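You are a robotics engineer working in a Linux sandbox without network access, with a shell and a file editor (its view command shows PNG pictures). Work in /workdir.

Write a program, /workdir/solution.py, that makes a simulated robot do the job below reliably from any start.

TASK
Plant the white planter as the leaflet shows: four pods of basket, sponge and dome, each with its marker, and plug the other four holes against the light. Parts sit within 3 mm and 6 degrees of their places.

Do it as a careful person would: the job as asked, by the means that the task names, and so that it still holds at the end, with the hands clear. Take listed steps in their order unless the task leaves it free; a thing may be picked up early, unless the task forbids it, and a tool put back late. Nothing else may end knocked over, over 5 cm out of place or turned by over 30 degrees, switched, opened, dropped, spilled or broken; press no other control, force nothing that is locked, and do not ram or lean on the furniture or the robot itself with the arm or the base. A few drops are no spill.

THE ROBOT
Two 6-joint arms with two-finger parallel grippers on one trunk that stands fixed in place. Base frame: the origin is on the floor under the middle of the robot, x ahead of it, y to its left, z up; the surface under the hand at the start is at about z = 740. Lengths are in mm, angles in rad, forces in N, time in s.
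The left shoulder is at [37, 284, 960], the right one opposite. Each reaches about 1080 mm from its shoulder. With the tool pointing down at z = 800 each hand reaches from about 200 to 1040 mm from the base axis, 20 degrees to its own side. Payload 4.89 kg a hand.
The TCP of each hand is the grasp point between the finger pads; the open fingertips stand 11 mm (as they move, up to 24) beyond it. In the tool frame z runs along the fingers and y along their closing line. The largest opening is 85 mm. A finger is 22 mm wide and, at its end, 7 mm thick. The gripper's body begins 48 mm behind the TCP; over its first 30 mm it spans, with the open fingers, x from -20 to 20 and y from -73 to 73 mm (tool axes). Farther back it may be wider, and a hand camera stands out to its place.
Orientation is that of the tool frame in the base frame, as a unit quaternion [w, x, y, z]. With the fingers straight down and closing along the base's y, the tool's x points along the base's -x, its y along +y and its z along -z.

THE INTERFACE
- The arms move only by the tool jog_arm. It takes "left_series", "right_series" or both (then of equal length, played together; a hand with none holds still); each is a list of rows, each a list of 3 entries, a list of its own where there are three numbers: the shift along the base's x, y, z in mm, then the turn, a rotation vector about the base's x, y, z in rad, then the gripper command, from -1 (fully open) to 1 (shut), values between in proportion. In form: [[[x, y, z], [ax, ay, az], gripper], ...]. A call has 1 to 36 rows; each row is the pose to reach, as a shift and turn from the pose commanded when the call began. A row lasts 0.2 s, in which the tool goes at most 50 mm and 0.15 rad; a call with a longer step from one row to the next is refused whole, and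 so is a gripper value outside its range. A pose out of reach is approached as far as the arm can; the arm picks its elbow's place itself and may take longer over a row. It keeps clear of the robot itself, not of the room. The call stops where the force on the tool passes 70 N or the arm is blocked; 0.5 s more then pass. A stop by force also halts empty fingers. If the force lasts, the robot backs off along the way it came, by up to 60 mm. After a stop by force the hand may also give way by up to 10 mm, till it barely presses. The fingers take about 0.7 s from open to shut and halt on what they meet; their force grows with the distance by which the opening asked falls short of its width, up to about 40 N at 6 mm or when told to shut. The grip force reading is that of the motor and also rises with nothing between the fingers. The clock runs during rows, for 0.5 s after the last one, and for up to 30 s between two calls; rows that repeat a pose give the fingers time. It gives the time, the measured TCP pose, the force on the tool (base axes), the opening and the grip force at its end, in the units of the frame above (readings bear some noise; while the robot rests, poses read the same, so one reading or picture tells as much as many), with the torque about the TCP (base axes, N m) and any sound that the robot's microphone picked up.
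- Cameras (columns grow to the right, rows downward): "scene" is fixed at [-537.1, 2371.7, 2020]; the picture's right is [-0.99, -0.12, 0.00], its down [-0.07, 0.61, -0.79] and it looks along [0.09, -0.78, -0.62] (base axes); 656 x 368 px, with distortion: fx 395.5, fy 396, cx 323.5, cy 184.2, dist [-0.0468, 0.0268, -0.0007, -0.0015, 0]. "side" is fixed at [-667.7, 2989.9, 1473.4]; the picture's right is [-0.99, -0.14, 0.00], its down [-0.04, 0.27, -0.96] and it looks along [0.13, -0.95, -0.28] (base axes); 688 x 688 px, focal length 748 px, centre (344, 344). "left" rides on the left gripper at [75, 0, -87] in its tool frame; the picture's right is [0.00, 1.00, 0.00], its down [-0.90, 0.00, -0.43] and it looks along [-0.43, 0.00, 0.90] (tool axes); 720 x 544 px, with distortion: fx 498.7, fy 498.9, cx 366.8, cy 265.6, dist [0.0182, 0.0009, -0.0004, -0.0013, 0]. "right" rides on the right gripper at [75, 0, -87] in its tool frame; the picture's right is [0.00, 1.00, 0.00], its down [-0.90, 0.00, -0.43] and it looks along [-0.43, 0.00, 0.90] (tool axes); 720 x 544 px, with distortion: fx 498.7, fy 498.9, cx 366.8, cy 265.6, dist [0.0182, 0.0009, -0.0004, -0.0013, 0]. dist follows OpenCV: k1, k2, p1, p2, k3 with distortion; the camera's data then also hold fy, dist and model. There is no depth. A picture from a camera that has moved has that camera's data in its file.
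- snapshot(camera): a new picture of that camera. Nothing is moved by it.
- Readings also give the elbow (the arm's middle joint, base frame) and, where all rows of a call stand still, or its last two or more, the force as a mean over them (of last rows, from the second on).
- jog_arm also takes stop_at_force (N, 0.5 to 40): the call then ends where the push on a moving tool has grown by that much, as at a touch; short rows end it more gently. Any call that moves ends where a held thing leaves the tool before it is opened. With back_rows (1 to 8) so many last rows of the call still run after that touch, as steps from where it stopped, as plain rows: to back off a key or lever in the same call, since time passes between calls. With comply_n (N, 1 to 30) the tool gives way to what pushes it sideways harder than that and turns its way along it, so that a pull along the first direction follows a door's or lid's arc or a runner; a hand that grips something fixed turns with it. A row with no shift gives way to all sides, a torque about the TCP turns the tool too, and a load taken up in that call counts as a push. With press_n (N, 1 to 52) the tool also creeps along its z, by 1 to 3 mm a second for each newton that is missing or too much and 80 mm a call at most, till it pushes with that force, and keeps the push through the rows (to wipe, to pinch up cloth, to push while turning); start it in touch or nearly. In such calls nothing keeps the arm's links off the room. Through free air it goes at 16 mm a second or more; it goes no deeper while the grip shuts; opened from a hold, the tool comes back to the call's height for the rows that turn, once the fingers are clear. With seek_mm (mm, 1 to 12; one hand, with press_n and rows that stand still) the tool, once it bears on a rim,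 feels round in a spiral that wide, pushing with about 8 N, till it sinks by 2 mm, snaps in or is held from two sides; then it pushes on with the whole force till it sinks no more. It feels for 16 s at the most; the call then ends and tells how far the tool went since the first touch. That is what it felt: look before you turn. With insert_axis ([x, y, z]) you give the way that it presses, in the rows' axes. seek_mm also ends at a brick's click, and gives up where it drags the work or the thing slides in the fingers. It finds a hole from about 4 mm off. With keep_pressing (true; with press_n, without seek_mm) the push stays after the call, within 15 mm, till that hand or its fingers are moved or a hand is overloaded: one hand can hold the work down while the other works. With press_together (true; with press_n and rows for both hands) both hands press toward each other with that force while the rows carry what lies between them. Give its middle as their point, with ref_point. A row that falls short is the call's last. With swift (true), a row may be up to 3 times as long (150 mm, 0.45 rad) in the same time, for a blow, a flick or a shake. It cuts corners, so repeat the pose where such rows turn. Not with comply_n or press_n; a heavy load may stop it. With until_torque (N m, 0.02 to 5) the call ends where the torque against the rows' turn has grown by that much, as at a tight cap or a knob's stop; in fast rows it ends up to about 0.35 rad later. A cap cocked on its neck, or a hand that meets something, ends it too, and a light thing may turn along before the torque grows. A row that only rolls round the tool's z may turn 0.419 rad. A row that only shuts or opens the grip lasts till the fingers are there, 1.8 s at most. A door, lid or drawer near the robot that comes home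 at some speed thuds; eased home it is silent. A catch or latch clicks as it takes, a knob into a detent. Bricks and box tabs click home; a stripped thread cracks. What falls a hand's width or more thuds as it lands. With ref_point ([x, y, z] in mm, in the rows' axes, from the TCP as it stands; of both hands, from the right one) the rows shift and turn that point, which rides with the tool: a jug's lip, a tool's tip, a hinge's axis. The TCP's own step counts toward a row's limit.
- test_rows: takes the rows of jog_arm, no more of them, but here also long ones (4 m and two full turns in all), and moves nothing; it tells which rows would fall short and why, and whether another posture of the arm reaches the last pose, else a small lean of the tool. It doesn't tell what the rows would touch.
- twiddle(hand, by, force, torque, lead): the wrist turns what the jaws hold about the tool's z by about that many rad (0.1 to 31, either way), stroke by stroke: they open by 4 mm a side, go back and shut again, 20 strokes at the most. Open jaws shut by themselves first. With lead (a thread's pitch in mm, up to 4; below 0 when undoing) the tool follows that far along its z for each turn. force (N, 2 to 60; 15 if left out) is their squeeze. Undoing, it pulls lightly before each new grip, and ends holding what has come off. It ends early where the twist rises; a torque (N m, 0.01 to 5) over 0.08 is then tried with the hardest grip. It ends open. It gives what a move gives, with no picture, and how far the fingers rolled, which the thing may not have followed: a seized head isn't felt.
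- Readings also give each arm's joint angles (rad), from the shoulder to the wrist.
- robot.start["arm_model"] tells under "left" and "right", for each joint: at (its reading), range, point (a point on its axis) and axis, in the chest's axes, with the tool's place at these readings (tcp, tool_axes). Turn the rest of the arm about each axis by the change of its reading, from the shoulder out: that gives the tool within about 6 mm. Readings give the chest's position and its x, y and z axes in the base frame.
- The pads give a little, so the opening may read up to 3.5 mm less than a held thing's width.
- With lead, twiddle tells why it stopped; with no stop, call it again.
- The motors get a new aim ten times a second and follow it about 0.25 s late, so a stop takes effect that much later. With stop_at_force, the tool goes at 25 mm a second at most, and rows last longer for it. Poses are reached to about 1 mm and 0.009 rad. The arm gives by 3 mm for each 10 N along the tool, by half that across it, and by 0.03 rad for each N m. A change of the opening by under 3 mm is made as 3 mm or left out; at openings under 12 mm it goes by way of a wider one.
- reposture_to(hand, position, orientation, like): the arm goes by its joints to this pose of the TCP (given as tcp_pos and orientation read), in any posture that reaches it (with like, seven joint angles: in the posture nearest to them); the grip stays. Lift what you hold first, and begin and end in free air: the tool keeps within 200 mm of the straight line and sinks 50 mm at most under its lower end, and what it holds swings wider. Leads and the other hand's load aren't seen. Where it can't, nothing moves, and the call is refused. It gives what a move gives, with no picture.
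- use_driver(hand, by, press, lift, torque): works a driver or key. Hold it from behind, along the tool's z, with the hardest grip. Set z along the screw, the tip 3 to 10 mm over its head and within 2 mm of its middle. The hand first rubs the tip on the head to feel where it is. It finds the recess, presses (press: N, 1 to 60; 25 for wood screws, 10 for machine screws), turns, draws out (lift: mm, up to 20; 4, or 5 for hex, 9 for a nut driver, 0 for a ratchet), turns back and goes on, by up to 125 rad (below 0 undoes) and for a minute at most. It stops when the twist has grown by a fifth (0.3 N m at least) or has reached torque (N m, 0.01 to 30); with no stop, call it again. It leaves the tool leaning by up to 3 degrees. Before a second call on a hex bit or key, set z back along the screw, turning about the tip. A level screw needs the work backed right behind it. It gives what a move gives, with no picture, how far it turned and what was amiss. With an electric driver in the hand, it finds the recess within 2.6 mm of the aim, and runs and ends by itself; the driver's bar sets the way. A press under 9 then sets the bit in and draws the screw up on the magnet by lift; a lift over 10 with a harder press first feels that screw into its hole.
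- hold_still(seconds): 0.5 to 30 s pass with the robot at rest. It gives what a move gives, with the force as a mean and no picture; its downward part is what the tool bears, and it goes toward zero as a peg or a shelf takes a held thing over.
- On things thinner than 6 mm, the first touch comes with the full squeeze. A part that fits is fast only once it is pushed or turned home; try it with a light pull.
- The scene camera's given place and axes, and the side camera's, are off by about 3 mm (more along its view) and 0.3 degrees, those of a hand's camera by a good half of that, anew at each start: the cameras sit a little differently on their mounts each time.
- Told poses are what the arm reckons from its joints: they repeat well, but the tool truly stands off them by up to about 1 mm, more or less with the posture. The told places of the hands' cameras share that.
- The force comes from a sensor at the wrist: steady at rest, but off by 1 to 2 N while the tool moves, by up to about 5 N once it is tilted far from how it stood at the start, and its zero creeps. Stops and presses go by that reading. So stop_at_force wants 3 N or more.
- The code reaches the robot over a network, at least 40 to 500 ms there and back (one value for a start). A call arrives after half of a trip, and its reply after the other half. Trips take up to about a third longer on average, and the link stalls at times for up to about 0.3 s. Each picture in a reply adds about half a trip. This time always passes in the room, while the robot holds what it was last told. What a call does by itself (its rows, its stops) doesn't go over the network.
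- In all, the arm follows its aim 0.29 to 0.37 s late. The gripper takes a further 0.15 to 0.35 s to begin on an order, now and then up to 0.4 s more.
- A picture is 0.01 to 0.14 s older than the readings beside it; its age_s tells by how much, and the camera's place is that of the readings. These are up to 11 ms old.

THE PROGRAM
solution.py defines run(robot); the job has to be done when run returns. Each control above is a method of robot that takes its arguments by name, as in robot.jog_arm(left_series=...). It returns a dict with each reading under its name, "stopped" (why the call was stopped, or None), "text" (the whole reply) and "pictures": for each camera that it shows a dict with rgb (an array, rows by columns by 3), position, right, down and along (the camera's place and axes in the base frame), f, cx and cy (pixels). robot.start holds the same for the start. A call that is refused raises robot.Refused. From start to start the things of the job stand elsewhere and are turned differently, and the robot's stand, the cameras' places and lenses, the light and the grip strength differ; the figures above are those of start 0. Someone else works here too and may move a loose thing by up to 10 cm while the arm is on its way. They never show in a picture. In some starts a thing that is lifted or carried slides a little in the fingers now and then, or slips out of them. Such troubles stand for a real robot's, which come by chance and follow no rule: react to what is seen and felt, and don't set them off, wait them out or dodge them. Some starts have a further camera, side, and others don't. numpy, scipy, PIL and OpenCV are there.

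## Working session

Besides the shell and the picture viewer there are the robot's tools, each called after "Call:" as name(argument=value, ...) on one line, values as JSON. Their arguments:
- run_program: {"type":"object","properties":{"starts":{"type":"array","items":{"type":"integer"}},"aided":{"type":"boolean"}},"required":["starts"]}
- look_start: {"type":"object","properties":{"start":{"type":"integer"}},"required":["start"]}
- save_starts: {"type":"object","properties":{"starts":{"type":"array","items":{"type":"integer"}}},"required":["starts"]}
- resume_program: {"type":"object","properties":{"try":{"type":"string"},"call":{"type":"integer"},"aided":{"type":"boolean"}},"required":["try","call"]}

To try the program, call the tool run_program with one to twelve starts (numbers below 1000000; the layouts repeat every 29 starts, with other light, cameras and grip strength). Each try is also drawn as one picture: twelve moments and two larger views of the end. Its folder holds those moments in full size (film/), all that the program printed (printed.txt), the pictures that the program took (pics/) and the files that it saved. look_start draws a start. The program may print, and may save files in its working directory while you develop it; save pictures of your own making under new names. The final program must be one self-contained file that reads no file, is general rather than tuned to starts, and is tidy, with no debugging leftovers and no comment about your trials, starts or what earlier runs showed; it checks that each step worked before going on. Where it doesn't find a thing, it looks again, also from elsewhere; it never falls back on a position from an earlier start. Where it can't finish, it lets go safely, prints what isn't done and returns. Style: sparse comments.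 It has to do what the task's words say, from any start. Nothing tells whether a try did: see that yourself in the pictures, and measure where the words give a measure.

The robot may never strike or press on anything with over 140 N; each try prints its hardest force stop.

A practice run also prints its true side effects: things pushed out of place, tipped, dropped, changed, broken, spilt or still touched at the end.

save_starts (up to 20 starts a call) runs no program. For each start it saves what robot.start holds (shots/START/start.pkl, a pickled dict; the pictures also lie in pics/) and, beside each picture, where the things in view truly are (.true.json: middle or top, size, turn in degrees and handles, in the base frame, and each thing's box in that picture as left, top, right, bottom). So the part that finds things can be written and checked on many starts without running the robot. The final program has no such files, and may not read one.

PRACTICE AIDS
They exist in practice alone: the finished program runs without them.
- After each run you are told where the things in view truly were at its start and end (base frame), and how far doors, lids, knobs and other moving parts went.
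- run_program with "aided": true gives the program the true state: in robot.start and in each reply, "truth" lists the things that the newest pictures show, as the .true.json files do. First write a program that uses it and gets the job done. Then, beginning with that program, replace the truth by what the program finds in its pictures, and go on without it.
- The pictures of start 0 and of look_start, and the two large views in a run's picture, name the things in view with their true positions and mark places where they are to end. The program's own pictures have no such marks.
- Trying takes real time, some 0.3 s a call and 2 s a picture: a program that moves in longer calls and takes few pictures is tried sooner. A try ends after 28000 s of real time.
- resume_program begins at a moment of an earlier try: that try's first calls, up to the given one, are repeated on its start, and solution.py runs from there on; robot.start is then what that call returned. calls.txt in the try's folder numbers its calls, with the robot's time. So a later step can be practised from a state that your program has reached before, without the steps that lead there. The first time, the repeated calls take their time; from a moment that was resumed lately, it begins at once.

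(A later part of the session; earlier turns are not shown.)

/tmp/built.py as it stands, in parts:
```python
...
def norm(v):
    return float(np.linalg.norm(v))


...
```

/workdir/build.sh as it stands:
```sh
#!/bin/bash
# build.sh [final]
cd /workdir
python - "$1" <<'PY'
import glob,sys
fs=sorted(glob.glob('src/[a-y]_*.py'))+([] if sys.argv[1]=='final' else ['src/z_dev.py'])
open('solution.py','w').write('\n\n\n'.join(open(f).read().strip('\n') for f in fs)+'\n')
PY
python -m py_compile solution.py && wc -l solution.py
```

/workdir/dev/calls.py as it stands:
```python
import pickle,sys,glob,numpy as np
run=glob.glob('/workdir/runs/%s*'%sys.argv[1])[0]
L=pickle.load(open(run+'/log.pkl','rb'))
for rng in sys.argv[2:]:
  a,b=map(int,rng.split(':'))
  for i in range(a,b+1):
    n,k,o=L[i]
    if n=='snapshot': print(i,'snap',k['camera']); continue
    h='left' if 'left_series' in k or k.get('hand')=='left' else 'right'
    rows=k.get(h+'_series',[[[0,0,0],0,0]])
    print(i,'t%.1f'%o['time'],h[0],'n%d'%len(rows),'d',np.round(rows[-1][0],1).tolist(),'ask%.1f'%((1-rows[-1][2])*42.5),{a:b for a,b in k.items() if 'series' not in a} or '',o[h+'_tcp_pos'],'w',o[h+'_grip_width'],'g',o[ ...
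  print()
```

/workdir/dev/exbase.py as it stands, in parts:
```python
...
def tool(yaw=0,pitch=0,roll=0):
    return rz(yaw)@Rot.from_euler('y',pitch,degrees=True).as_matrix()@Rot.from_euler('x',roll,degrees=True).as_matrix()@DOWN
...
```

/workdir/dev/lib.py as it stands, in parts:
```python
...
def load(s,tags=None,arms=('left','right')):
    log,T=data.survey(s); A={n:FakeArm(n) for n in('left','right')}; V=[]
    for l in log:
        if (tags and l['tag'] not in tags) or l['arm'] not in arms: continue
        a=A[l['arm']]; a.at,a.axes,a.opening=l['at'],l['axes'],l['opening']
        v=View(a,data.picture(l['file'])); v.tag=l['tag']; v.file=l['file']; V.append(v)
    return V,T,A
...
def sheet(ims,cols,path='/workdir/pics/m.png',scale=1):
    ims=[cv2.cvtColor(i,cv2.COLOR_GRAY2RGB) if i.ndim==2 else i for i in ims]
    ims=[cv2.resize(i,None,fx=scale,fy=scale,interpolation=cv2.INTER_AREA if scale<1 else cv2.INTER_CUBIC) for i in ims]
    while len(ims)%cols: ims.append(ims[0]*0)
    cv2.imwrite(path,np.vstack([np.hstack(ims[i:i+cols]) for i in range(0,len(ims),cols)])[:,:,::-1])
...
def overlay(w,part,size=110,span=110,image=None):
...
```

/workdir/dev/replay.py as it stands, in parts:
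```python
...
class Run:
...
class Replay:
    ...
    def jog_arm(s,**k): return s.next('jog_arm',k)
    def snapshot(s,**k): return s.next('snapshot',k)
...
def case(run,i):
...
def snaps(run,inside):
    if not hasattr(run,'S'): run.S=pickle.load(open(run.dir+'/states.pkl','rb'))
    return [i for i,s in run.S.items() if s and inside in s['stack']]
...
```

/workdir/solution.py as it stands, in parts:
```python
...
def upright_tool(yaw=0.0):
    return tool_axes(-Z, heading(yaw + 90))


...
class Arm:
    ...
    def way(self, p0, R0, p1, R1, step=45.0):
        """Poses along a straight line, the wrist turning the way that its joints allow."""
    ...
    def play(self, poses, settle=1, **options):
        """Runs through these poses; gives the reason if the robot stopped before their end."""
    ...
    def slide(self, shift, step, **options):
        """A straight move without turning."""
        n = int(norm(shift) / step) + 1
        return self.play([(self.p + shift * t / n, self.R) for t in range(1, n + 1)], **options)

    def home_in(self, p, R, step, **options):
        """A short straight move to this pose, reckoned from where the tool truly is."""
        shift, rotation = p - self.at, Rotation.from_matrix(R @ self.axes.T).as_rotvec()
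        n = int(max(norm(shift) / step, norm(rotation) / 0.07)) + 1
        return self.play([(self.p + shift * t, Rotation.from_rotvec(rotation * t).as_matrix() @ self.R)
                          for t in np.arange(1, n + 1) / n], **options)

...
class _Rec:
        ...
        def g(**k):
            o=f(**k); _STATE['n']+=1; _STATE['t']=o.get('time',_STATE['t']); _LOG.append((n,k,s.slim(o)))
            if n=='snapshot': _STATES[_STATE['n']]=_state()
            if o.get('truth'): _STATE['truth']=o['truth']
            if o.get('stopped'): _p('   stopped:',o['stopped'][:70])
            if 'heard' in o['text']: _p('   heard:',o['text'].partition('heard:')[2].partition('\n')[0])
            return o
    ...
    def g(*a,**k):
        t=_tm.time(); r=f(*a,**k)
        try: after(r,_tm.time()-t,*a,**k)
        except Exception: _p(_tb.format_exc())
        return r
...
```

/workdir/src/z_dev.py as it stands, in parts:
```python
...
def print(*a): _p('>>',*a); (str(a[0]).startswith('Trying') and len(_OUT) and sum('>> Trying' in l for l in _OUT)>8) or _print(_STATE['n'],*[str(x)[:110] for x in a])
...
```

```bash
cd /workdir/dev; python calls.py 031_start146 211:219 | cut -c1-150; python calls.py 031_start146 224:242 | cut -c1-150;  python calls.py 031_start146 256:263 | cut -c1-150; python calls.py 031_start140 223:231 | cut -c1-150
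```

```text
211 snap right
212 t477.9 r n2 d [0.0, 0.0, 0.0] ask32.2  [460.5, -290.3, 862.2] w 31.9 g 0.0 F [0.5, -0.8, -0.2]  
213 t479.8 r n2 d [0.0, 0.0, 0.0] ask85.0  [460.5, -290.3, 862.2] w 85.1 g 0.0 F [0.4, -0.8, -0.4]  
214 t481.6 r n2 d [0.0, 0.0, 0.0] ask32.4  [460.5, -290.3, 862.2] w 32.3 g 0.1 F [0.4, -0.6, -0.2]  
215 t485.7 r n17 d [18.0, 31.0, -39.0] ask32.3  [479.0, -259.1, 823.0] w 32.3 g 0.0 F [0.3, -0.7, 0.7]  
216 snap right
217 t487.4 r n4 d [-0.3, -0.3, -19.8] ask32.3  [479.2, -259.9, 803.0] w 32.3 g 0.0 F [0.1, -0.3, 0.5]  
218 t491.2 r n11 d [-0.5, 0.5, -19.8] ask32.3 {'stop_at_force': 8} [477.8, -259.2, 782.9] w 42.5 g 0.0 F [0.7, -0.5, -0.1]  
219 t492.6 r n2 d [0.0, 0.0, 0.0] ask52.5  [477.7, -259.3, 783.9] w 52.4 g 0.1 F [0.6, -0.4, -0.2]  

224 snap right
225 t505.8 r n2 d [0.0, 0.0, 0.0] ask32.2  [545.0, -268.3, 862.0] w 32.3 g 0.1 F [0.5, 0.0, -0.7]  
226 t510.4 r n19 d [5.5, 35.2, -38.8] ask32.3  [550.6, -232.9, 823.2] w 32.3 g 0.2 F [0.1, -0.5, 0.3]  
227 snap right
228 t512.1 r n4 d [0.0, -0.3, -20.0] ask32.3  [549.7, -233.5, 803.1] w 32.3 g 0.1 F [0.4, -0.2, 0.5]  
229 t516.0 r n11 d [0.9, 0.3, -19.9] ask32.3 {'stop_at_force': 8} [550.7, -233.3, 783.8] w 32.8 g 0.1 F [-0.1, -0.3, 0.7]  
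230 t517.5 r n2 d [0.0, 0.0, 0.0] ask42.8  [550.8, -233.2, 782.8] w 43.1 g 0.2 F [0.3, -0.1, 0.5]  
231 t519.2 r n5 d [0.2, -0.1, 45.0] ask42.8  [551.3, -233.3, 828.0] w 43.1 g 0.1 F [0.2, -0.7, -0.1]  
232 t521.4 r n6 d [36.1, -30.2, 33.8] ask85.0  [587.5, -263.4, 862.2] w 85.1 g 0.1 F [1.0, -0.8, -0.6]  
233 snap right
234 t526.7 r n20 d [29.0, 34.8, -0.2] ask85.0  [616.2, -228.1, 862.4] w 85.1 g 0.2 F [0.8, -0.4, 0.1]  
235 snap right
236 t530.4 r n2 d [0.0, 0.0, 0.0] ask32.2  [616.3, -228.1, 862.4] w 32.8 g 0.0 F [0.9, -0.5, 0.0]  
237 t535.0 r n19 d [6.8, -34.5, -39.1] ask32.8  [622.8, -262.8, 822.9] w 32.8 g 0.0 F [0.0, 0.0, -0.1]  
238 snap right
239 t536.7 r n4 d [-0.1, -0.0, -19.7] ask32.8  [623.1, -263.0, 803.1] w 32.8 g 0.1 F [0.4, -0.4, 0.4]  
240 t539.7 r n11 d [-0.4, 0.2, -19.9] ask32.8 {'stop_at_force': 8} [622.5, -263.1, 783.7] w 33.7 g 1.3 F [-0.3, 0.0, 1.8]  
241 t542.6 r n11 d [0.0, 0.0, 55.0] ask32.8  [622.5, -262.9, 837.9] w 33.7 g 1.0 F [0.2, -0.6, -0.6]  
242 t545.0 r n7 d [40.0, -80.0, 25.5] ask32.8  [662.3, -343.1, 863.4] w 33.7 g 1.3 F [-0.1, 0.0, -0.3]  

256 snap right
257 t581.4 r n2 d [0.0, 0.0, 0.0] ask32.2  [428.7, -177.0, 858.5] w 32.3 g 0.0 F [0.0, -0.4, -0.4]  
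258 t583.5 r n7 d [-15.3, -2.4, -46.2] ask32.3  [413.0, -179.6, 812.5] w 32.3 g 0.0 F [0.5, -0.2, 0.4]  
259 snap right
260 t585.2 r n4 d [0.5, -7.1, -19.2] ask32.3  [413.8, -187.1, 793.2] w 32.3 g 0.1 F [0.6, -0.1, 0.3]  
261 t589.1 r n11 d [-0.4, -5.7, -18.9] ask32.3 {'stop_at_force': 8} [413.2, -192.2, 774.9] w 35.2 g 0.5 F [0.6, -0.4, 0.6]   crack
262 t592.0 r n11 d [0.0, 0.0, 55.0] ask32.3  [413.0, -192.1, 828.7] w 32.3 g 0.0 F [0.3, -0.2, 0.0]  
263 t594.9 r n10 d [-35.3, -40.2, 103.8] ask85.0  [377.7, -232.2, 933.1] w 85.1 g 0.0 F [-0.1, -0.5, -0.4]  

223 snap right
224 t550.2 r n2 d [0.0, 0.0, 0.0] ask32.2  [760.9, -218.5, 862.0] w 32.5 g 0.0 F [-0.1, -0.3, -0.9]  
225 t555.1 r n20 d [-15.0, -27.9, -35.2] ask32.5  [745.9, -245.9, 826.8] w 32.5 g 0.1 F [0.2, 0.3, 0.2]  
226 t556.9 r n4 d [-1.5, -2.8, -3.5] ask32.5  [745.2, -248.6, 823.0] w 32.5 g 0.0 F [-0.1, 0.4, 0.6]  
227 snap right
228 t559.3 r n4 d [-0.3, -0.7, -19.8] ask32.5  [744.2, -249.8, 803.0] w 32.5 g 0.1 F [0.2, -0.1, 0.3]  
229 t562.5 r n11 d [0.7, 0.5, -19.8] ask32.5 {'stop_at_force': 8} [745.4, -249.4, 785.6] w 28.8 g 21.1 F [-0.7, -0.2, 1.6] stopped in row 11 (right ha
230 t563.9 r n2 d [0.0, 0.0, 0.4] ask32.5  [745.4, -249.2, 785.2] w 32.0 g 0.0 F [-0.4, 0.3, 0.3]  
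231 t565.6 r n2 d [0.0, 0.0, 0.0] ask42.0  [745.4, -249.2, 785.2] w 42.0 g 0.0 F [-0.3, 0.2, 0.5]  
```

```bash
cd /workdir/dev; cat > t48.py <<'E'
from replay import *
import os,sys
for d in sorted(sum([glob.glob('/workdir/runs/%s*'%a) for a in sys.argv[1:]],[])):
    if not os.path.exists(d+'/log.pkl'): continue
    L=pickle.load(open(d+'/log.pkl','rb')); out=[]
    for i,(n,k,o) in enumerate(L):
        if n=='jog_arm' and k.get('stop_at_force')==8:
            a='left' if 'left_series' in k else 'right'; ask=lambda j:42.5*(1-L[j][1][a+'_series'][-1][2])
            j=i-1
            while L[j][0]!='jog_arm' or abs(ask(j)-ask(i))<1e-6: j-=1
            out.append('%d %s a%.2f/%.2f w%.1f>%.1f g%.1f%s%s'%(i,a[0],ask(j),ask(i),L[i-1][2][a+'_grip_width'],o[a+'_grip_width'],o[a+'_gripper_force'],' STOP' if o['stopped'] else '',' CRACK' if 'crack' in o['text'] else ''))
    print(os.path.basename(d),' | '.join(out))
E
python t48.py 031 026 027
```

```text
026_start104 251 r a32.50/32.80 w32.8>33.6 g1.0 | 271 r a32.35/32.40 w32.4>33.2 g1.9 | 289 r a32.35/32.40 w32.4>33.2 g1.7 | 326 l a32.35/32.80 w32.8>32.8 g0.0 STOP | 344 l a32.35/32.40 w32.4>33.6 g3.0 STOP | 363 r a32.35/32.40 w32.4>32.4 g0.9 STOP | 415 l a32.35/32.40 w32.4>32.8 g1.8
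026_start119 225 r a32.35/32.80 w32.8>33.5 g1.8 | 247 r a32.50/32.80 w32.8>33.5 g1.9 | 265 r a32.35/32.80 w32.8>33.5 g1.2 | 300 r a32.35/32.80 w32.8>33.5 g1.7
027_start103 
027_start105 
027_start106 
027_start107 
027_start111 
027_start114 
027_start120 
027_start124 
031_start140 209 r a32.25/32.80 w32.8>33.5 g1.7 | 229 r a32.25/32.50 w32.5>28.8 g21.1 STOP CRACK | 260 r a32.40/32.80 w32.8>33.2 g0.6 | 280 r a32.25/32.80 w32.8>32.8 g0.0 | 293 r a32.25/32.50 w32.5>32.8 g0.9 | 316 l a32.25/32.80 w32.8>32.8 g0.1 | 328 r a32.25/32.80 w32.8>32.8 g0.0 | 342 l a32.40/32.50 w32.5>32.5 g0.0 | 354 r a32.25/32.80 w32.8>33.2 g2.0
031_start141 257 r a32.25/32.40 w32.4>33.2 g2.6 | 278 r a32.40/32.80 w32.8>33.2 g1.2 | 296 r a32.25/32.40 w32.4>32.8 g4.4 | 316 r a32.25/32.40 w32.4>32.8 g1.4
031_start142 257 r a32.25/32.30 w32.3>32.7 g1.3 | 275 r a32.25/32.30 w32.3>35.7 g0.1 | 288 r a32.40/32.30 w32.3>33.8 g1.8 | 307 r a32.40/32.70 w32.7>33.1 g1.6 | 325 r a32.25/32.30 w32.3>32.7 g0.1 | 344 r a32.40/32.70 w32.7>32.7 g0.0 | 356 l a32.25/32.30 w32.3>32.7 g1.0 | 392 l a32.40/32.70 w32.7>32.7 g0.0 | 404 r a32.25/32.30 w32.3>32.3 g0.0 | 416 l a32.25/32.30 w32.3>32.3 g0.2 | 430 r a32.40/32.70 w32.7>33.1 g1.7
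031_start143 264 r a32.40/32.80 w32.8>33.5 g1.9 | 282 r a32.25/32.50 w32.5>33.3 g2.7 | 300 r a32.25/32.50 w32.5>32.8 g0.8 | 329 r a32.40/32.80 w32.8>33.3 g0.8
031_start144 238 r a32.40/32.80 w32.8>33.2 g0.6 | 280 r a85.00/32.40 w32.4>33.6 g2.1 | 298 r a32.25/32.80 w32.8>33.6 g1.9 | 319 r a32.25/32.40 w32.4>32.8 g1.2
031_start145 222 r a32.40/32.80 w32.8>33.1 g0.3 | 236 r a32.40/32.80 w32.8>33.1 g1.1 | 265 r a32.40/32.80 w32.8>33.6 g1.7 | 283 r a32.25/32.80 w32.8>33.1 g1.8 | 318 r a32.25/32.80 w32.8>33.1 g1.2
031_start146 218 r a32.40/32.30 w32.3>42.5 g0.0 | 229 r a32.25/32.30 w32.3>32.8 g0.1 | 240 r a32.25/32.80 w32.8>33.7 g1.3 | 261 r a32.25/32.30 w32.3>35.2 g0.5 CRACK | 277 r a32.25/32.80 w32.8>32.8 g0.0 | 290 r a32.40/32.80 w32.8>32.8 g0.1 | 306 r a32.40/32.80 w32.8>32.8 g0.2 | 320 l a32.40/32.80 w32.8>32.8 g0.0 | 333 l a32.25/32.30 w32.3>32.3 g0.2 | 346 l a32.25/32.30 w32.3>32.3 g0.1
031_start147 240 r a32.25/32.50 w32.5>33.2 g0.9 | 260 r a32.40/32.50 w32.5>33.2 g1.9 | 278 r a32.25/32.80 w32.8>33.5 g1.8 | 296 r a32.25/32.50 w32.5>33.2 g2.0
```

```bash
cd /workdir/dev; ls; sed -n 1,200p ../runs/031_start146/calls.txt | sed -n 1,3p | cut -c1-300; python - <<'E'
import pickle
L=pickle.load(open('/workdir/runs/031_start146/log.pkl','rb'))
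print(L[218][2]['text']); 
L=pickle.load(open('/workdir/runs/031_start140/log.pkl','rb'))
print(L[229][2]['text'][:400])
E
```

```text
calls.py
cam.py
cases.py
data.py
e.py
e_chaos.py
e_dome.py
e_dome2.py
e_exam.py
e_survey.py
ed.py
exbase.py
explore0.py
lib.py
mont.py
pics.py
prof.py
replay.py
restate.py
sum.py
t.py
t1.py
t10.py
t11.py
t12.py
t13.py
t14.py
t15.py
t16.py
t17.py
t18.py
t19.py
t2.py
t20.py
t21.py
t22.py
t23.py
t24.py
t25.py
t26.py
t3.py
t30.py
t31.py
t32.py
t33.py
t34.py
t35.py
t36.py
t37.py
t38.py
t39.py
t4.py
t40.py
t41.py
t42.py
t43.py
t44.py
t45.py
t46.py
t47.py
t48.py
t5.py
t6.py
t7.py
t8.py
t9.py
x.sh
1 2.2 s jog_arm
2 2.4 s snapshot
3 4.0 s jog_arm
time: 491.2
left_tcp_pos: [419.9, 419.6, 1119.8]
left_orientation: [-0.001, 0.002, 1.0, 0.001]
left_force: [0.5, -0.2, 0.8]
left_torque: [0.02, 0.05, 0.0]
left_grip_width: 85.1
left_gripper_force: 0.1
left_joint angles: [-0.379, -0.38, 0.0, 1.932, 1.552, 1.573, -0.384]
left_elbow: [-84.0, 355.1, 1355.0]
right_tcp_pos: [477.8, -259.2, 782.9]
right_orientation: [-0.003, 0.0, 1.0, 0.0]
right_force: [0.7, -0.5, -0.1]
right_torque: [0.07, 0.1, -0.01]
right_grip_width: 42.5
right_gripper_force: 0.0
right_joint angles: [0.063, 0.314, 0.0, 2.3, 2.608, 1.571, 0.063]
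right_elbow: [190.9, -405.0, 1364.0]
right joints allow a turn about the tool's z of: [2.967, -2.967]
chest position: [0.2, 0.0, 960.0]
chest axes: [[1.0, 0.0, -0.0001], [0.0, 1.0, 0.0], [0.0001, 0.0, 1.0]]
time: 562.5
left_tcp_pos: [420.1, 419.7, 1120.4]
left_orientation: [0.001, -0.002, 1.0, -0.001]
left_force: [0.0, 0.2, 0.0]
left_torque: [-0.01, -0.01, 0.02]
left_grip_width: 85.2
left_gripper_force: 0.0
left_joint angles: [-0.382, -0.38, 0.0, 1.932, 1.552, 1.569, -0.379]
left_elbow: [-84.0, 355.0, 1355.0]
right_tcp_pos: [745.4, -249.4, 785.6]
right_orientation: [-0.003, 0.002, 1.0, -0.001]
right_
```

```bash
cd /workdir/dev; cat e_dome2.py; ls ../runs/02[0-4]*/printed.txt; for f in ../runs/024*/printed.txt ../runs/023*/printed.txt; do echo $f; head -c 1500 $f; echo; done; python - <<'E'
import pickle
L=pickle.load(open('/workdir/runs/031_start146/log.pkl','rb'))
print(L[0][2].keys())
E
```

```text
def run(robot):
    S=robot.start; g=lambda a:1-a/42.5
    def st(o): return '%.1f/%.1f F%s %s %s'%(o['right_grip_width'],o['right_gripper_force'],o['right_force'],o['right_tcp_pos'],(o['stopped'] or '')[:70])+(' CRACK' if 'crack' in o['text'] else '')
    print(st(S))
    for i in range(6):
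        robot.snapshot(camera='right')
        o=robot.jog_arm(right_series=[[[0,0,0],[0,0,0],g(42)]]*3+[[[0,0,0],[0,0,.0646],g(42)]]*2); print('open',st(o))
        o=robot.jog_arm(right_series=[[[0,0,0],[0,0,0],g(37.3)]]*2); print('  close',st(o))
    print(o['text'])
../runs/020_start1/printed.txt
../runs/021_start1/printed.txt
../runs/021_start6/printed.txt
../runs/022_start0/printed.txt
../runs/022_start1/printed.txt
../runs/023_start0/printed.txt
../runs/024_start0/printed.txt
../runs/024_start0/printed.txt
[565.7, -209.7, 982.2] w0.0 F[-0.2, 0.1, -0.4] t1070 | 
[0, 0] [566.3, -209.8, 946.3] w0.0 F[0.6, -0.2, 0.0] t1075 | 
 seek [566.1, -209.9, 866.2] w0.0 F[-0.2, -0.4, -0.1] t1087 | 
  up [565.8, -209.7, 982.0] w0.0 F[-0.1, 0.0, -1.9] t1089 | 
[1.5, 0] [567.6, -209.9, 946.6] w0.0 F[-0.1, -0.1, -0.2] t1094 | 
 seek [567.8, -209.7, 866.6] w0.0 F[-0.2, -0.4, -0.8] t1107 | 
  up [567.2, -210.0, 981.9] w0.0 F[-0.1, 0.2, -1.1] t1109 | 
[3.2, 0] [569.4, -209.6, 946.2] w0.0 F[0.0, 0.2, -1.2] t1113 | 
 seek [569.5, -209.8, 866.4] w0.0 F[0.1, -0.4, -0.4] t1126 | 
  up [568.7, -209.9, 981.8] w0.0 F[0.2, 0.2, -1.3] t1128 | 
[0, -3.5] [566.1, -212.2, 946.0] w0.0 F[0.3, 0.1, -1.5] t1133 | 
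 seek [566.6, -212.1, 866.3] w0.0 F[0.4, -0.1, 0.2] t1145 | 
  up [565.8, -212.2, 982.1] w0.0 F[0.5, 0.2, -0.9] t1147 | 
[-3, 2.5] [563.2, -207.5, 946.3] w0.0 F[0.8, -0.3, -0.6] t1152 | 
 seek [563.4, -207.5, 866.6] w0.0 F[0.2, -1.0, -0.6] t1165 | 
  up [562.9, -207.5, 981.9] w0.0 F[0.3, -0.4, -1.6] t1167 | 

../runs/023_start0/printed.txt
[653.2, -53.5, 873.2] w2.4 F[0.1, -0.3, -0.3] t875 | 
[0, 0] [653.4, -53.5, 866.5] w2.4 F[0.1, -0.4, -0.4] t879 | stopped in row 8 
 seek [652.1, -52.6, 866.8] w2.4 F[1.2, -0.6, 0.2] t887 | stopped in row 3 (right hand): it sank and bears again, or is held from two sides; the commanded pose is now the measured one
    ['time: 886.8', "right joints allow a turn about the tool's z of: [4.189, -1.745]", 'the right tool went since the first touch: [-1.2, 0.9, 0.1]', 'stopped in row 3 (right hand): it sank and bears again, or is held from two sides; the commanded pose is now the measured one']
[3, 0] [655.7, -53.1, 872.6] w2.4 F[-0.6, -0.6, -0.7] t891 | stopped in row 3
 seek [652.5, -53.7, 866.7] w2.4 F[0.9, 0.3, 0.0] t895 | stopped in row 3 (right hand): it sank and bears again, or is held from two sides; the commanded pose is now the measured one
    ['time: 895.0', "right joints allow a turn about the tool's z of: [4.189, -1.745]", 'the right tool went since the first touch: [-2.6, -0.6, -5.5]', 'stopped in row 3 (right hand): it sank and bears again, or is held from two sides; the commanded pose is now the measured one']
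[0, -3.5] [653.5, -56.6, 872.9] w2.4 F[-0.2, 0.6, -0.7] t899 | stopped in row 3 
 seek [652.5, -54.8, 865.9] w2.4 F[-0.2, -1.0, 0.7] t905 | stopped in row 3 (right hand): it sank and bears again, or is held from two sides; the commanded pose is now the measured one
    ['time: 904.9', "right joints allow a turn about the tool's z of: [4.189, -1.745]", 'the ri
dict_keys(['stopped', 'text', 'time', 'left_tcp_pos', 'left_orientation', 'left_force', 'left_torque', 'left_grip_width', 'left_gripper_force', 'left_joint angles', 'left_elbow', 'right_tcp_pos', 'right_orientation', 'right_force', 'right_torque', 'right_grip_width', 'right_gripper_force', 'right_joint angles', 'right_elbow', 'chest position', 'chest axes', 'pictures', 'arm_model'])
```

```bash
cd /workdir/dev; python - <<'E'
from replay import *
run=Run('031_start146'); S=[i for i in snaps(run,'take') if i>205]; print(S)
ims=[]
for i in S[:10]:
    j,arm,v=case(run,i); r=j.room
    part=min(r.loose,key=lambda q:norm(q.p-(v.tool[0]+55*v.tool[1][:,2])))
    im=overlay(v,part,240,75); cv2.putText(im,str(i),(3,15),0,.5,(0,255,0)); ims.append(im)
sheet(ims,5)
E
```

```text
[216, 227, 238, 259, 275, 288, 304, 318, 331, 344]
```

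View /workdir/pics/m.png

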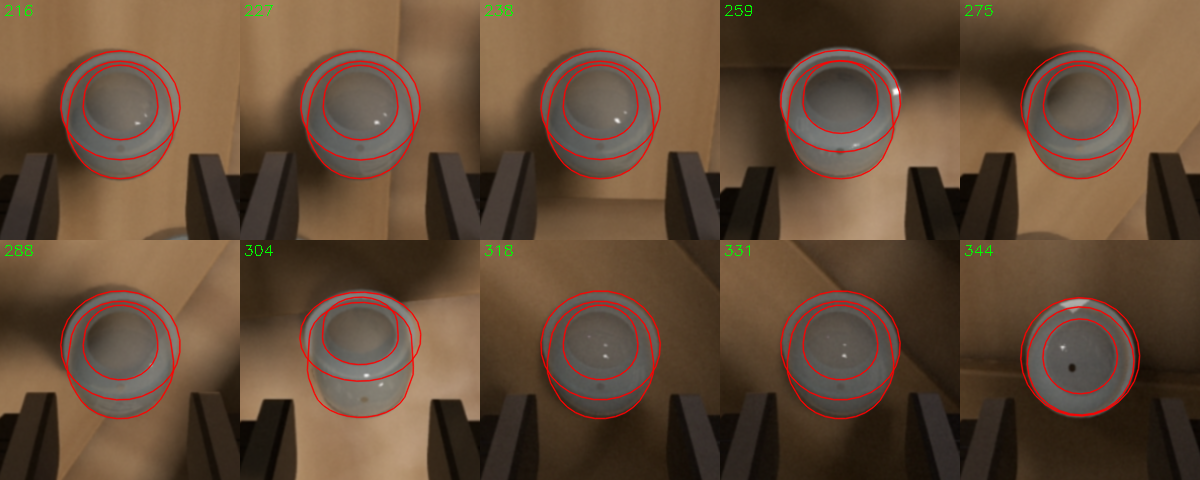

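```bash
cd /workdir; cat dev/e_dome.py; for f in runs/01[3-9]*/printed.txt runs/02[01]*/printed.txt; do echo "$f $(wc -l < $f) $(grep -c CRACK $f)"; done
```

```text
def run(robot):
    arm=Arm(robot,'right')
    arm.play(arm.way(arm.p,arm.R,np.array([560,-280,1100.]),upright_tool()))
    T=robot.snapshot(camera='right')['truth']; T=T['things'] if isinstance(T,dict) else T
    last={'crack':0}
    f=robot.jog_arm
    class R:
        def jog_arm(s,**k):
            o=f(**k); last['crack']+='crack' in o['text']; return o
    arm.robot=R()
    D=[t for t in T if t['name']=='pod dome' and t['tilt']<2]
    for k,t in enumerate(D):
        c=np.array(t['centre']); out=[]; last['crack']=0
        arm.play(arm.way(arm.p,arm.R,c+80*Z,upright_tool()),settle=2)
        for i in range(9):
            ask=[32.5,31.6,32.2][i%3]; R0=upright_tool(-20+5*i); step=[0.8,1.5,3][i//3]
            arm.home_in(c+(23.4+17)*Z,R0,8,settle=2); arm.set_opening(ask); w0=arm.opening
            arm.home_in(c+(23.4+7)*Z,R0,5,settle=0)
            s=arm.home_in(c+(23.4-5.5)*Z,R0,step,stop_at_force=10)
            o='%.1f>z%.1f %.1f/%.1f F%.1f%s'%(w0,arm.at[2]-23.4-c[2],arm.opening,arm.squeeze,arm.force[2],'s' if s else '')
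            p=arm.p; s=arm.play([(p+d*Z,arm.R) for d in (3,10,25,50,70,50,25,10,5,2,0.5)])
            out.append(o+' up%.1f/%.1f%s%s'%(arm.opening,arm.squeeze,'s' if s else '','!'*last['crack']))
            arm.set_opening(42.)
            if last['crack']: break
        print(t['centre'],' | '.join(out))
        arm.slide(70*Z,20)
runs/013_start0/printed.txt 24 0
runs/014_start0/printed.txt 337 0
runs/015_start0/printed.txt 3 0
runs/015_start1/printed.txt 2 0
runs/016_start0/printed.txt 3 0
runs/016_start2/printed.txt 3 0
runs/016_start6/printed.txt 3 0
runs/017_start2/printed.txt 3 0
runs/017_start6/printed.txt 3 0
runs/018_start2/printed.txt 35 0
runs/019_start1/printed.txt 3 0
runs/019_start2/printed.txt 3 0
runs/020_start1/printed.txt 5 0
runs/021_start1/printed.txt 3 0
runs/021_start6/printed.txt 3 0
```

```bash
cd /workdir; for f in runs/015*/printed.txt runs/016*/printed.txt runs/017*/printed.txt runs/019*/printed.txt; do echo "$f"; cut -c1-420 $f; done | head -c 9000; cut -c1-150 runs/018_start2/printed.txt | head -20
```

```text
runs/015_start0/printed.txt
[495.0, -172.0, 756.0] 31.0 32.4:33.3/2.2 32.4:32.7/2.5 32.4:32.7/0.0! | 32.6:32.7/0.1 32.2:32.7/0.0 31.9:31.5/0.1 31.5:31.5/0.2 31.2:31.5/0.0 30.8:30.9/0.0 30.5:30.9/0.1 30.1:30.9/0.2 29.8:30.0/0.9 29.4:30.0/0.2 29.1:29.7/1.6 28.7:29.7/0.5 28.4:29.1/1.7 28.0:29.1/2.7 27.7:28.8/3.0 27.3:37.2/0.0 27.0:27.3/0.0
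[602.0, -252.0, 765.0] 154.0 32.6:33.3/0.1 32.2:32.1/0.1 31.9:32.1/0.1 31.5:31.2/0.0 31.2:31.2/0.0 30.8:31.2/0.1 30.5:30.0/0.0 30.1:30.0/0.0 29.8:30.0/0.0 29.4:29.1/0.1 29.1:29.1/0.0 28.7:29.1/0.0 28.4:27.9/0.0 28.0:27.9/0.1 27.7:27.9/0.0 27.3:27.3/0.1 27.0:27.3/0.0
[695.0, -244.0, 765.0] -90.0 32.4:33.3/2.8 32.4:33.3/3.2 32.4:33.3/1.2 32.4:33.3/3.2 32.4:33.3/3.7 32.4:32.7/2.8 | 32.6:33.3/1.7 32.2:32.7/2.3 31.9:32.7/3.2 31.5:32.7/3.8 31.2:39.3/1.4!
runs/015_start1/printed.txt
[479.0, -260.0, 765.0] -91.0 32.4:33.3/3.1 32.4:32.8/2.9 32.4:32.8/3.2 32.4:33.3/2.6 32.4:33.3/3.0 32.4:32.8/2.5 | 32.6:32.8/1.3 32.2:32.8/3.2 31.9:32.5/2.8 31.5:32.5/3.7 31.2:32.5/3.5 30.8:32.5/3.8 30.5:32.5/5.0 30.1:31.6/3.5 29.8:31.6/4.0 29.4:30.8/5.7 29.1:31.1/5.1 28.7:28.8/0.0!
[551.0, -233.0, 765.0] -69.0 32.6:33.6/1.9 32.2:33.3/3.0 31.9:33.3/3.7 31.5:33.3/3.8 31.2:32.8/3.4 30.8:32.5/5.6 30.5:32.8/5.4 30.1:31.9/4.6 29.8:31.9/4.9 29.4:31.6/8.5 29.1:31.6/8.4 28.7:31.1/9.5 28.4:31.1/9.1 28.0:31.1/11.4 27.7:31.1/11.6 27.3:30.8/11.1 27.0:30.8/11.9
runs/016_start0/printed.txt
flange [495.0, -172.0, 756.0] 31.0 38.4/0.8 38.7/0.5 38.7/0.1 38.7/0.1 38.7/0.1 38.7/0.2 38.4/1.3 38.4/0.8 38.7/0.9 38.4/0.0 38.4/0.1 38.7/0.8 38.7/0.4 38.4/1.3 38.4/0.9 38.4/0.1 38.4/0.5 38.7/0.9 38.7/0.5 38.4/0.6 38.4/0.8 38.4/0.0 38.4/0.4 38.7/1.3
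high [602.0, -252.0, 765.0] 154.0 32.4/0.1!
base [695.0, -244.0, 765.0] -90.0 33.3/1.8 33.3/3.3 35.1/1.4!
runs/016_start2/printed.txt
flange [468.0, -250.0, 765.0] -86.0 38.4/0.5 38.4/0.0 38.4/0.1 38.9/0.3 38.9/0.0 38.4/1.1 38.9/0.0 38.9/0.1 38.9/0.1 38.9/0.0 38.9/0.6 38.4/0.7 38.9/0.7 38.9/0.1 38.9/0.0 38.9/0.1 38.9/0.6 38.4/1.4 38.9/0.7 38.9/0.1 38.9/0.1 38.9/0.2 38.9/0.3 38.4/1.1
high [540.0, -245.0, 765.0] -86.0 32.9/0.5 33.1/0.9 33.1/1.4 33.1/2.3 33.6/0.1!
base [611.0, -240.0, 765.0] -86.0 33.1/1.2 33.1/1.5 42.5/0.1 32.4/0.1 32.4/0.0 32.4/0.0 32.4/0.0 32.4/0.1 32.4/0.0 32.4/0.0 32.9/0.6 32.9/0.1 32.4/1.0 32.9/0.8 32.9/0.0 32.9/0.5 32.9/1.3 35.3/0.1!
runs/016_start6/printed.txt
flange [452.0, -230.0, 765.0] -95.0 38.4/1.0 38.9/0.7 38.9/0.5 38.9/0.3 38.4/1.5 38.4/1.0 38.4/0.4 38.9/0.5 38.9/0.2 38.9/0.4 38.4/1.4 38.4/0.7 38.4/0.1 38.9/0.7 38.9/0.6 38.9/0.6 38.4/1.4 38.4/0.8 38.4/0.1 38.9/0.8 38.9/0.8 38.4/1.3 38.4/0.8 38.4/0.9
high [524.0, -236.0, 765.0] -95.0 33.1/1.3 36.0/0.1!
base [618.0, -184.0, 756.0] 95.0 33.1/1.1 32.9/2.1 33.1/2.1 33.1/2.1 32.9/0.1!
runs/017_start2/printed.txt
flange [468.0, -250.0, 765.0] -86.0 38.4/1.2 37.9/1.6 38.4/0.8 37.9/0.9 38.4/1.0 37.2/0.0 37.2/0.1 37.2/0.1 37.2/0.0 37.2/0.0 37.2/0.0 37.2/0.9 37.7/0.1 37.7/0.0 37.7/0.0 37.7/0.0 37.9/1.2 37.9/0.9 37.7/1.1 37.9/0.7 37.7/1.0 37.9/0.6 38.4/1.1 37.9/1.6
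lean [540.0, -245.0, 765.0] -86.0 32.9/1.6 32.4/1.3 32.4/2.6 32.9/2.1 32.9/2.6 32.9/2.4 32.9/2.6 32.9/2.7 32.4/1.4 35.3/0.3!
flangedown [611.0, -240.0, 765.0] -86.0 40.3/0.4!
runs/017_start6/printed.txt
flange [452.0, -230.0, 765.0] -95.0 37.6/1.8 37.9/0.6 37.2/0.1!
lean [524.0, -236.0, 765.0] -95.0 33.1/0.1!
flangedown [618.0, -184.0, 756.0] 95.0 38.4/4.7 39.1/5.8 39.1/6.8 38.4/7.5 39.1/8.2 38.4/9.9 38.4/11.6 35.5/0.1 41.2/20.9 OPEN!
runs/019_start1/printed.txt
37.3 [479.0, -260.0, 765.0] -91.0 touch 27.7 F0.7 28.6 F0.3 37.2/0 37.2/0 37.2/0 37.2/0 37.5/0 37.5/0 37.5/0 37.5/0 37.5/0 37.5/0 37.5/0 37.5/0 37.5/0 37.5/0 37.5/0 37.5/0 37.5/0 37.5/0 37.5/0 37.5/0 37.5/0 37.5/0 37.5/0 37.5/0 37.5/0 37.5/0 37.5/0 37.5/0 37.5/0 37.5/0
36.5 [551.0, -233.0, 765.0] -69.0 touch 21.3 F0.8 22.6 F0.1 37.5/3 37.5/4 37.5/4 37.2/5 37.5/3 37.2/3 37.2/1!s
37.3 [623.0, -263.0, 765.0] -91.0 touch 21.4 F0.2 22.6 F-0.5 38.1/2 37.2/0!s
runs/019_start2/printed.txt
37.3 [468.0, -250.0, 765.0] -86.0 touch 21.6 F0.5 22.5 F0.2 37.9/1 40.3/0s 37.7/0 37.7/0 37.7/0 37.7/0 37.9/0 37.9/0 37.9/0 37.9/0 37.9/0 37.9/0 37.9/0 37.9/1 37.2/0 37.2/0 37.7/1 37.7/0 37.7/1 37.7/0 37.7/0 37.7/0 37.7/0 37.7/0 37.7/0 37.7/0 37.7/0 37.7/0 37.9/0 37.9/0
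36.5 [540.0, -245.0, 765.0] -86.0 touch 21.9 F0.9 22.7 F0.2 36.7/1s 37.9/2 37.9/2 37.9/2 37.9/2 37.9/3 37.9/3 37.9/2 37.7/2 37.7/1 37.2/2 37.7/2 37.7/2 37.7/2 37.7/2 37.9/3 37.9/2 37.9/2 37.9/2 37.9/2 37.9/2 37.7/2 37.7/2 37.2/1 37.7/2 37.7/2 37.7/2 37.7/3 37.9/3 37.9/2
37.3 [611.0, -240.0, 765.0] -86.0 touch 21.8 F0.9 22.9 F0.2 37.9/1 37.9/2 37.9/0!s
37.9/1.1 F[0.0, 0.4, 0.0] [468.1, -250.1, 775.9] 
open 41.5/0.0 F[0.1, 0.3, 0.2] [468.1, -250.1, 775.9] 
  close 39.1/0.0 F[0.5, -0.1, 0.3] [468.1, -250.1, 776.3] stopped in row 2 (right hand): the held thing left the tool; the comma
open 42.5/0.0 F[0.5, 0.1, 0.5] [468.1, -250.1, 776.3] 
  close 37.2/0.1 F[0.3, 0.4, 0.5] [468.1, -250.1, 776.3] 
open 42.5/0.1 F[0.3, 0.3, 0.1] [468.1, -250.1, 776.3] 
  close 37.2/0.1 F[0.0, 0.2, 0.0] [468.1, -250.1, 776.3] 
open 42.5/0.0 F[0.2, 0.4, -0.1] [468.2, -250.1, 776.4] 
  close 37.2/0.1 F[0.3, 0.4, 0.0] [468.2, -250.1, 776.4] 
open 42.5/0.1 F[0.0, 0.1, 0.4] [468.1, -250.1, 776.4] 
  close 37.2/0.1 F[-0.1, -0.3, 0.3] [468.1, -250.1, 776.4] 
open 42.5/0.1 F[0.5, 0.1, 0.6] [468.2, -250.1, 776.4] 
  close 37.2/0.0 F[0.1, 0.3, 0.1] [468.1, -250.1, 776.4] 
time: 44.1
left_tcp_pos: [556.2, 220.5, 1102.1]
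left_orientation: [0.001, 0.0, 1.0, 0.0]
left_force: [0.9, -0.1, 0.1]
left_mean force: [0.63, -0.22, 0.06]
left_torque: [0.02, 0.11, 0.0]
left_grip_width: 85.2
```

```bash
cd /workdir/dev
cat > e_d3.py <<'E'
def run(robot):
    arm=Arm(robot,'right'); g=lambda a:1-a/42.5
    arm.play(arm.way(arm.p,arm.R,np.array([560,-280,1100.]),upright_tool()))
    T=robot.snapshot(camera='right')['truth']; T=T['things'] if isinstance(T,dict) else T
    out=[]
    def st(o): return '%.1f/%.1f%s%s'%(o['right_grip_width'],o['right_gripper_force'],'S' if o['stopped'] else '','!' if 'crack' in o['text'] else '')
    def row(a,n=1): return robot.jog_arm(right_series=[[[0,0,0],[0,0,0],g(a)]]*n)
    D=[t for t in T if t['name']=='pod dome' and t['tilt']<2]
    for k,t in enumerate(D):
        c=np.array(t['centre']); arm.asked=42.
        arm.play(arm.way(arm.p,arm.R,c+80*Z,upright_tool()),settle=2)
        arm.home_in(c+(23.4-5.5)*Z,upright_tool(),8,settle=2)
        out.append('dome %s'%c)
        for i in range(40):
            row(42); o=row(31.3); L=[st(o)]+[st(robot.hold_still(seconds=.5)) for _ in range(3)]
            odd=any('!' in l or 'S' in l for l in L) or any(not 31.8<float(l.split('/')[0])<33.4 for l in L)
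            if odd:
                L+=[st(robot.hold_still(seconds=s)) for s in(.5,.5,1,2,5)]+['row']+[st(row(31.3)) for _ in range(2)]
                robot.snapshot(camera='right')
            out.append('%d '%i+' '.join(L)+(' <<<<' if odd else ''))
            if '!' in ''.join(L): break
        row(42); arm.slide(70*Z,20)
    open('out.txt','w').write('\n'.join(out)+'\n')
E
cat > y.sh <<'E'
#!/bin/bash
# y.sh exp.py : solution.py = src (no dev hooks) + experiment
cd /workdir; ./build.sh final >/dev/null; echo >> solution.py; cat $1 >> solution.py; python -m py_compile solution.py
E
chmod +x y.sh; ./y.sh dev/e_d3.py
```

```text
(no output)
```

Call:
run_program(starts=[146,142], aided=true)

```text
start 146: the program ran to its end; ended at 655 s after 444 calls; force stops 0; side effects: pl dome broken; picture: runs/032_start146/film.png
truly, at the start (base frame, mm): white planter middle [546.0, 10.0, 787.0], turned -81.0 degrees; pod basket middle [359.0, 188.0, 755.0], turned -42.0 degrees; sown peat sponge middle [449.0, 360.0, 768.0], turned -55.0 degrees; basil marker middle [404.0, -398.0, 794.0], turned -91.0 degrees; pod basket middle [473.0, 251.0, 773.0], turned -90.0 degrees; sown peat sponge middle [488.0, 382.0, 750.0], turned -157.0 degrees; pod dome middle [479.0, -260.0, 765.0], turned -91.0 degrees; hole plug middle [477.0, -333.0, 759.0], turned -66.0 degrees; dill marker middle [475.0, -400.0, 794.0], turned -91.0 degrees; pod basket middle [545.0, 251.0, 773.0], turned -90.0 degrees; sown peat sponge middle [545.0, 326.0, 768.0], turned -90.0 degrees; pod dome middle [551.0, -233.0, 765.0], turned -69.0 degrees; hole plug middle [549.0, -334.0, 759.0], turned -41.0 degrees; thyme marker middle [547.0, -401.0, 794.0], turned -91.0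 degrees; pod basket middle [617.0, 251.0, 773.0], turned -90.0 degrees; sown peat sponge middle [617.0, 326.0, 768.0], turned -90.0 degrees
truly, at the end (base frame, mm): white planter middle [546.0, 10.0, 787.0], turned -81.0 degrees; pod basket middle [359.0, 188.0, 755.0], turned -42.0 degrees; sown peat sponge middle [449.0, 360.0, 768.0], turned -55.0 degrees; pod dome middle [413.0, -202.0, 759.0], turned 73.0 degrees; basil marker middle [404.0, -398.0, 794.0], turned -91.0 degrees; pod basket middle [473.0, 251.0, 773.0], turned -90.0 degrees; sown peat sponge middle [488.0, 382.0, 750.0], turned -157.0 degrees; pod dome middle [479.0, -260.0, 765.0], turned -92.0 degrees; hole plug middle [477.0, -333.0, 759.0], turned -66.0 degrees; dill marker middle [475.0, -400.0, 794.0], turned -91.0 degrees; pod basket middle [545.0, 251.0, 773.0], turned -90.0 degrees; sown peat sponge middle [545.0, 326.0, 768.0], turned -90.0 degrees; pod dome middle [551.0, -233.0, 765.0], turned -69.0 degrees; hole plug middle [549.0, -334.0, 759.0], turned -41.0 degrees; thyme marker middle [547.0, -401.0, 794.0], turned -91.0 degrees; pod basket middle [617.0, 251.0, 773.0], turned -90.0 degrees

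start 142: the program ran to its end; ended at 245 s after 186 calls; force stops 0; side effects: pl dome broken; pl dome broken; pl dome broken; picture: runs/032_start142/film.png
truly, at the start (base frame, mm): white planter middle [702.0, 11.0, 787.0], turned -79.0 degrees; pod basket middle [496.0, 188.0, 755.0], turned 167.0 degrees; sown peat sponge middle [489.0, 349.0, 750.0], turned -92.0 degrees; pod dome middle [507.0, -165.0, 756.0], turned -108.0 degrees; hole plug middle [543.0, -335.0, 759.0], turned -90.0 degrees; pod basket middle [623.0, 251.0, 773.0], turned -90.0 degrees; sown peat sponge middle [603.0, 386.0, 750.0], turned 180.0 degrees; pod dome middle [600.0, -235.0, 765.0], turned -113.0 degrees; hole plug middle [615.0, -334.0, 759.0], turned -65.0 degrees; dill marker middle [615.0, -401.0, 794.0], turned -90.0 degrees; pod basket middle [695.0, 251.0, 773.0], turned -90.0 degrees; sown peat sponge middle [695.0, 326.0, 768.0], turned -90.0 degrees; pod dome middle [686.0, -261.0, 765.0], turned -90.0 degrees; hole plug middle [687.0, -334.0, 759.0], turned -40.0 degrees; thyme marker middle [687.0, -401.0, 794.0], turned -90.0 degrees; pod basket middle [767.0, 251.0, 773.0], turned -90.0 degrees
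truly, at the end (base frame, mm): white planter middle [702.0, 11.0, 787.0], turned -79.0 degrees; pod basket middle [496.0, 188.0, 755.0], turned 167.0 degrees; sown peat sponge middle [489.0, 349.0, 750.0], turned -92.0 degrees; pod dome middle [507.0, -165.0, 756.0], turned -106.0 degrees; pod basket middle [623.0, 251.0, 773.0], turned -90.0 degrees; sown peat sponge middle [603.0, 386.0, 750.0], turned 180.0 degrees; pod dome middle [600.0, -234.0, 765.0], turned -113.0 degrees; hole plug middle [615.0, -334.0, 759.0], turned -65.0 degrees; pod basket middle [695.0, 251.0, 773.0], turned -90.0 degrees; sown peat sponge middle [695.0, 326.0, 768.0], turned -90.0 degrees; pod dome middle [686.0, -261.0, 765.0], turned -90.0 degrees; hole plug middle [687.0, -334.0, 759.0], turned -40.0 degrees; pod basket middle [767.0, 251.0, 773.0], turned -90.0 degrees; sown peat sponge middle [767.0, 326.0, 768.0], turned -90.0 degrees; pod dome middle [756.0, -232.0, 765.0], turned -66.0 degrees; hole plug middle [759.0, -333.0, 759.0], turned -15.0 degrees
```

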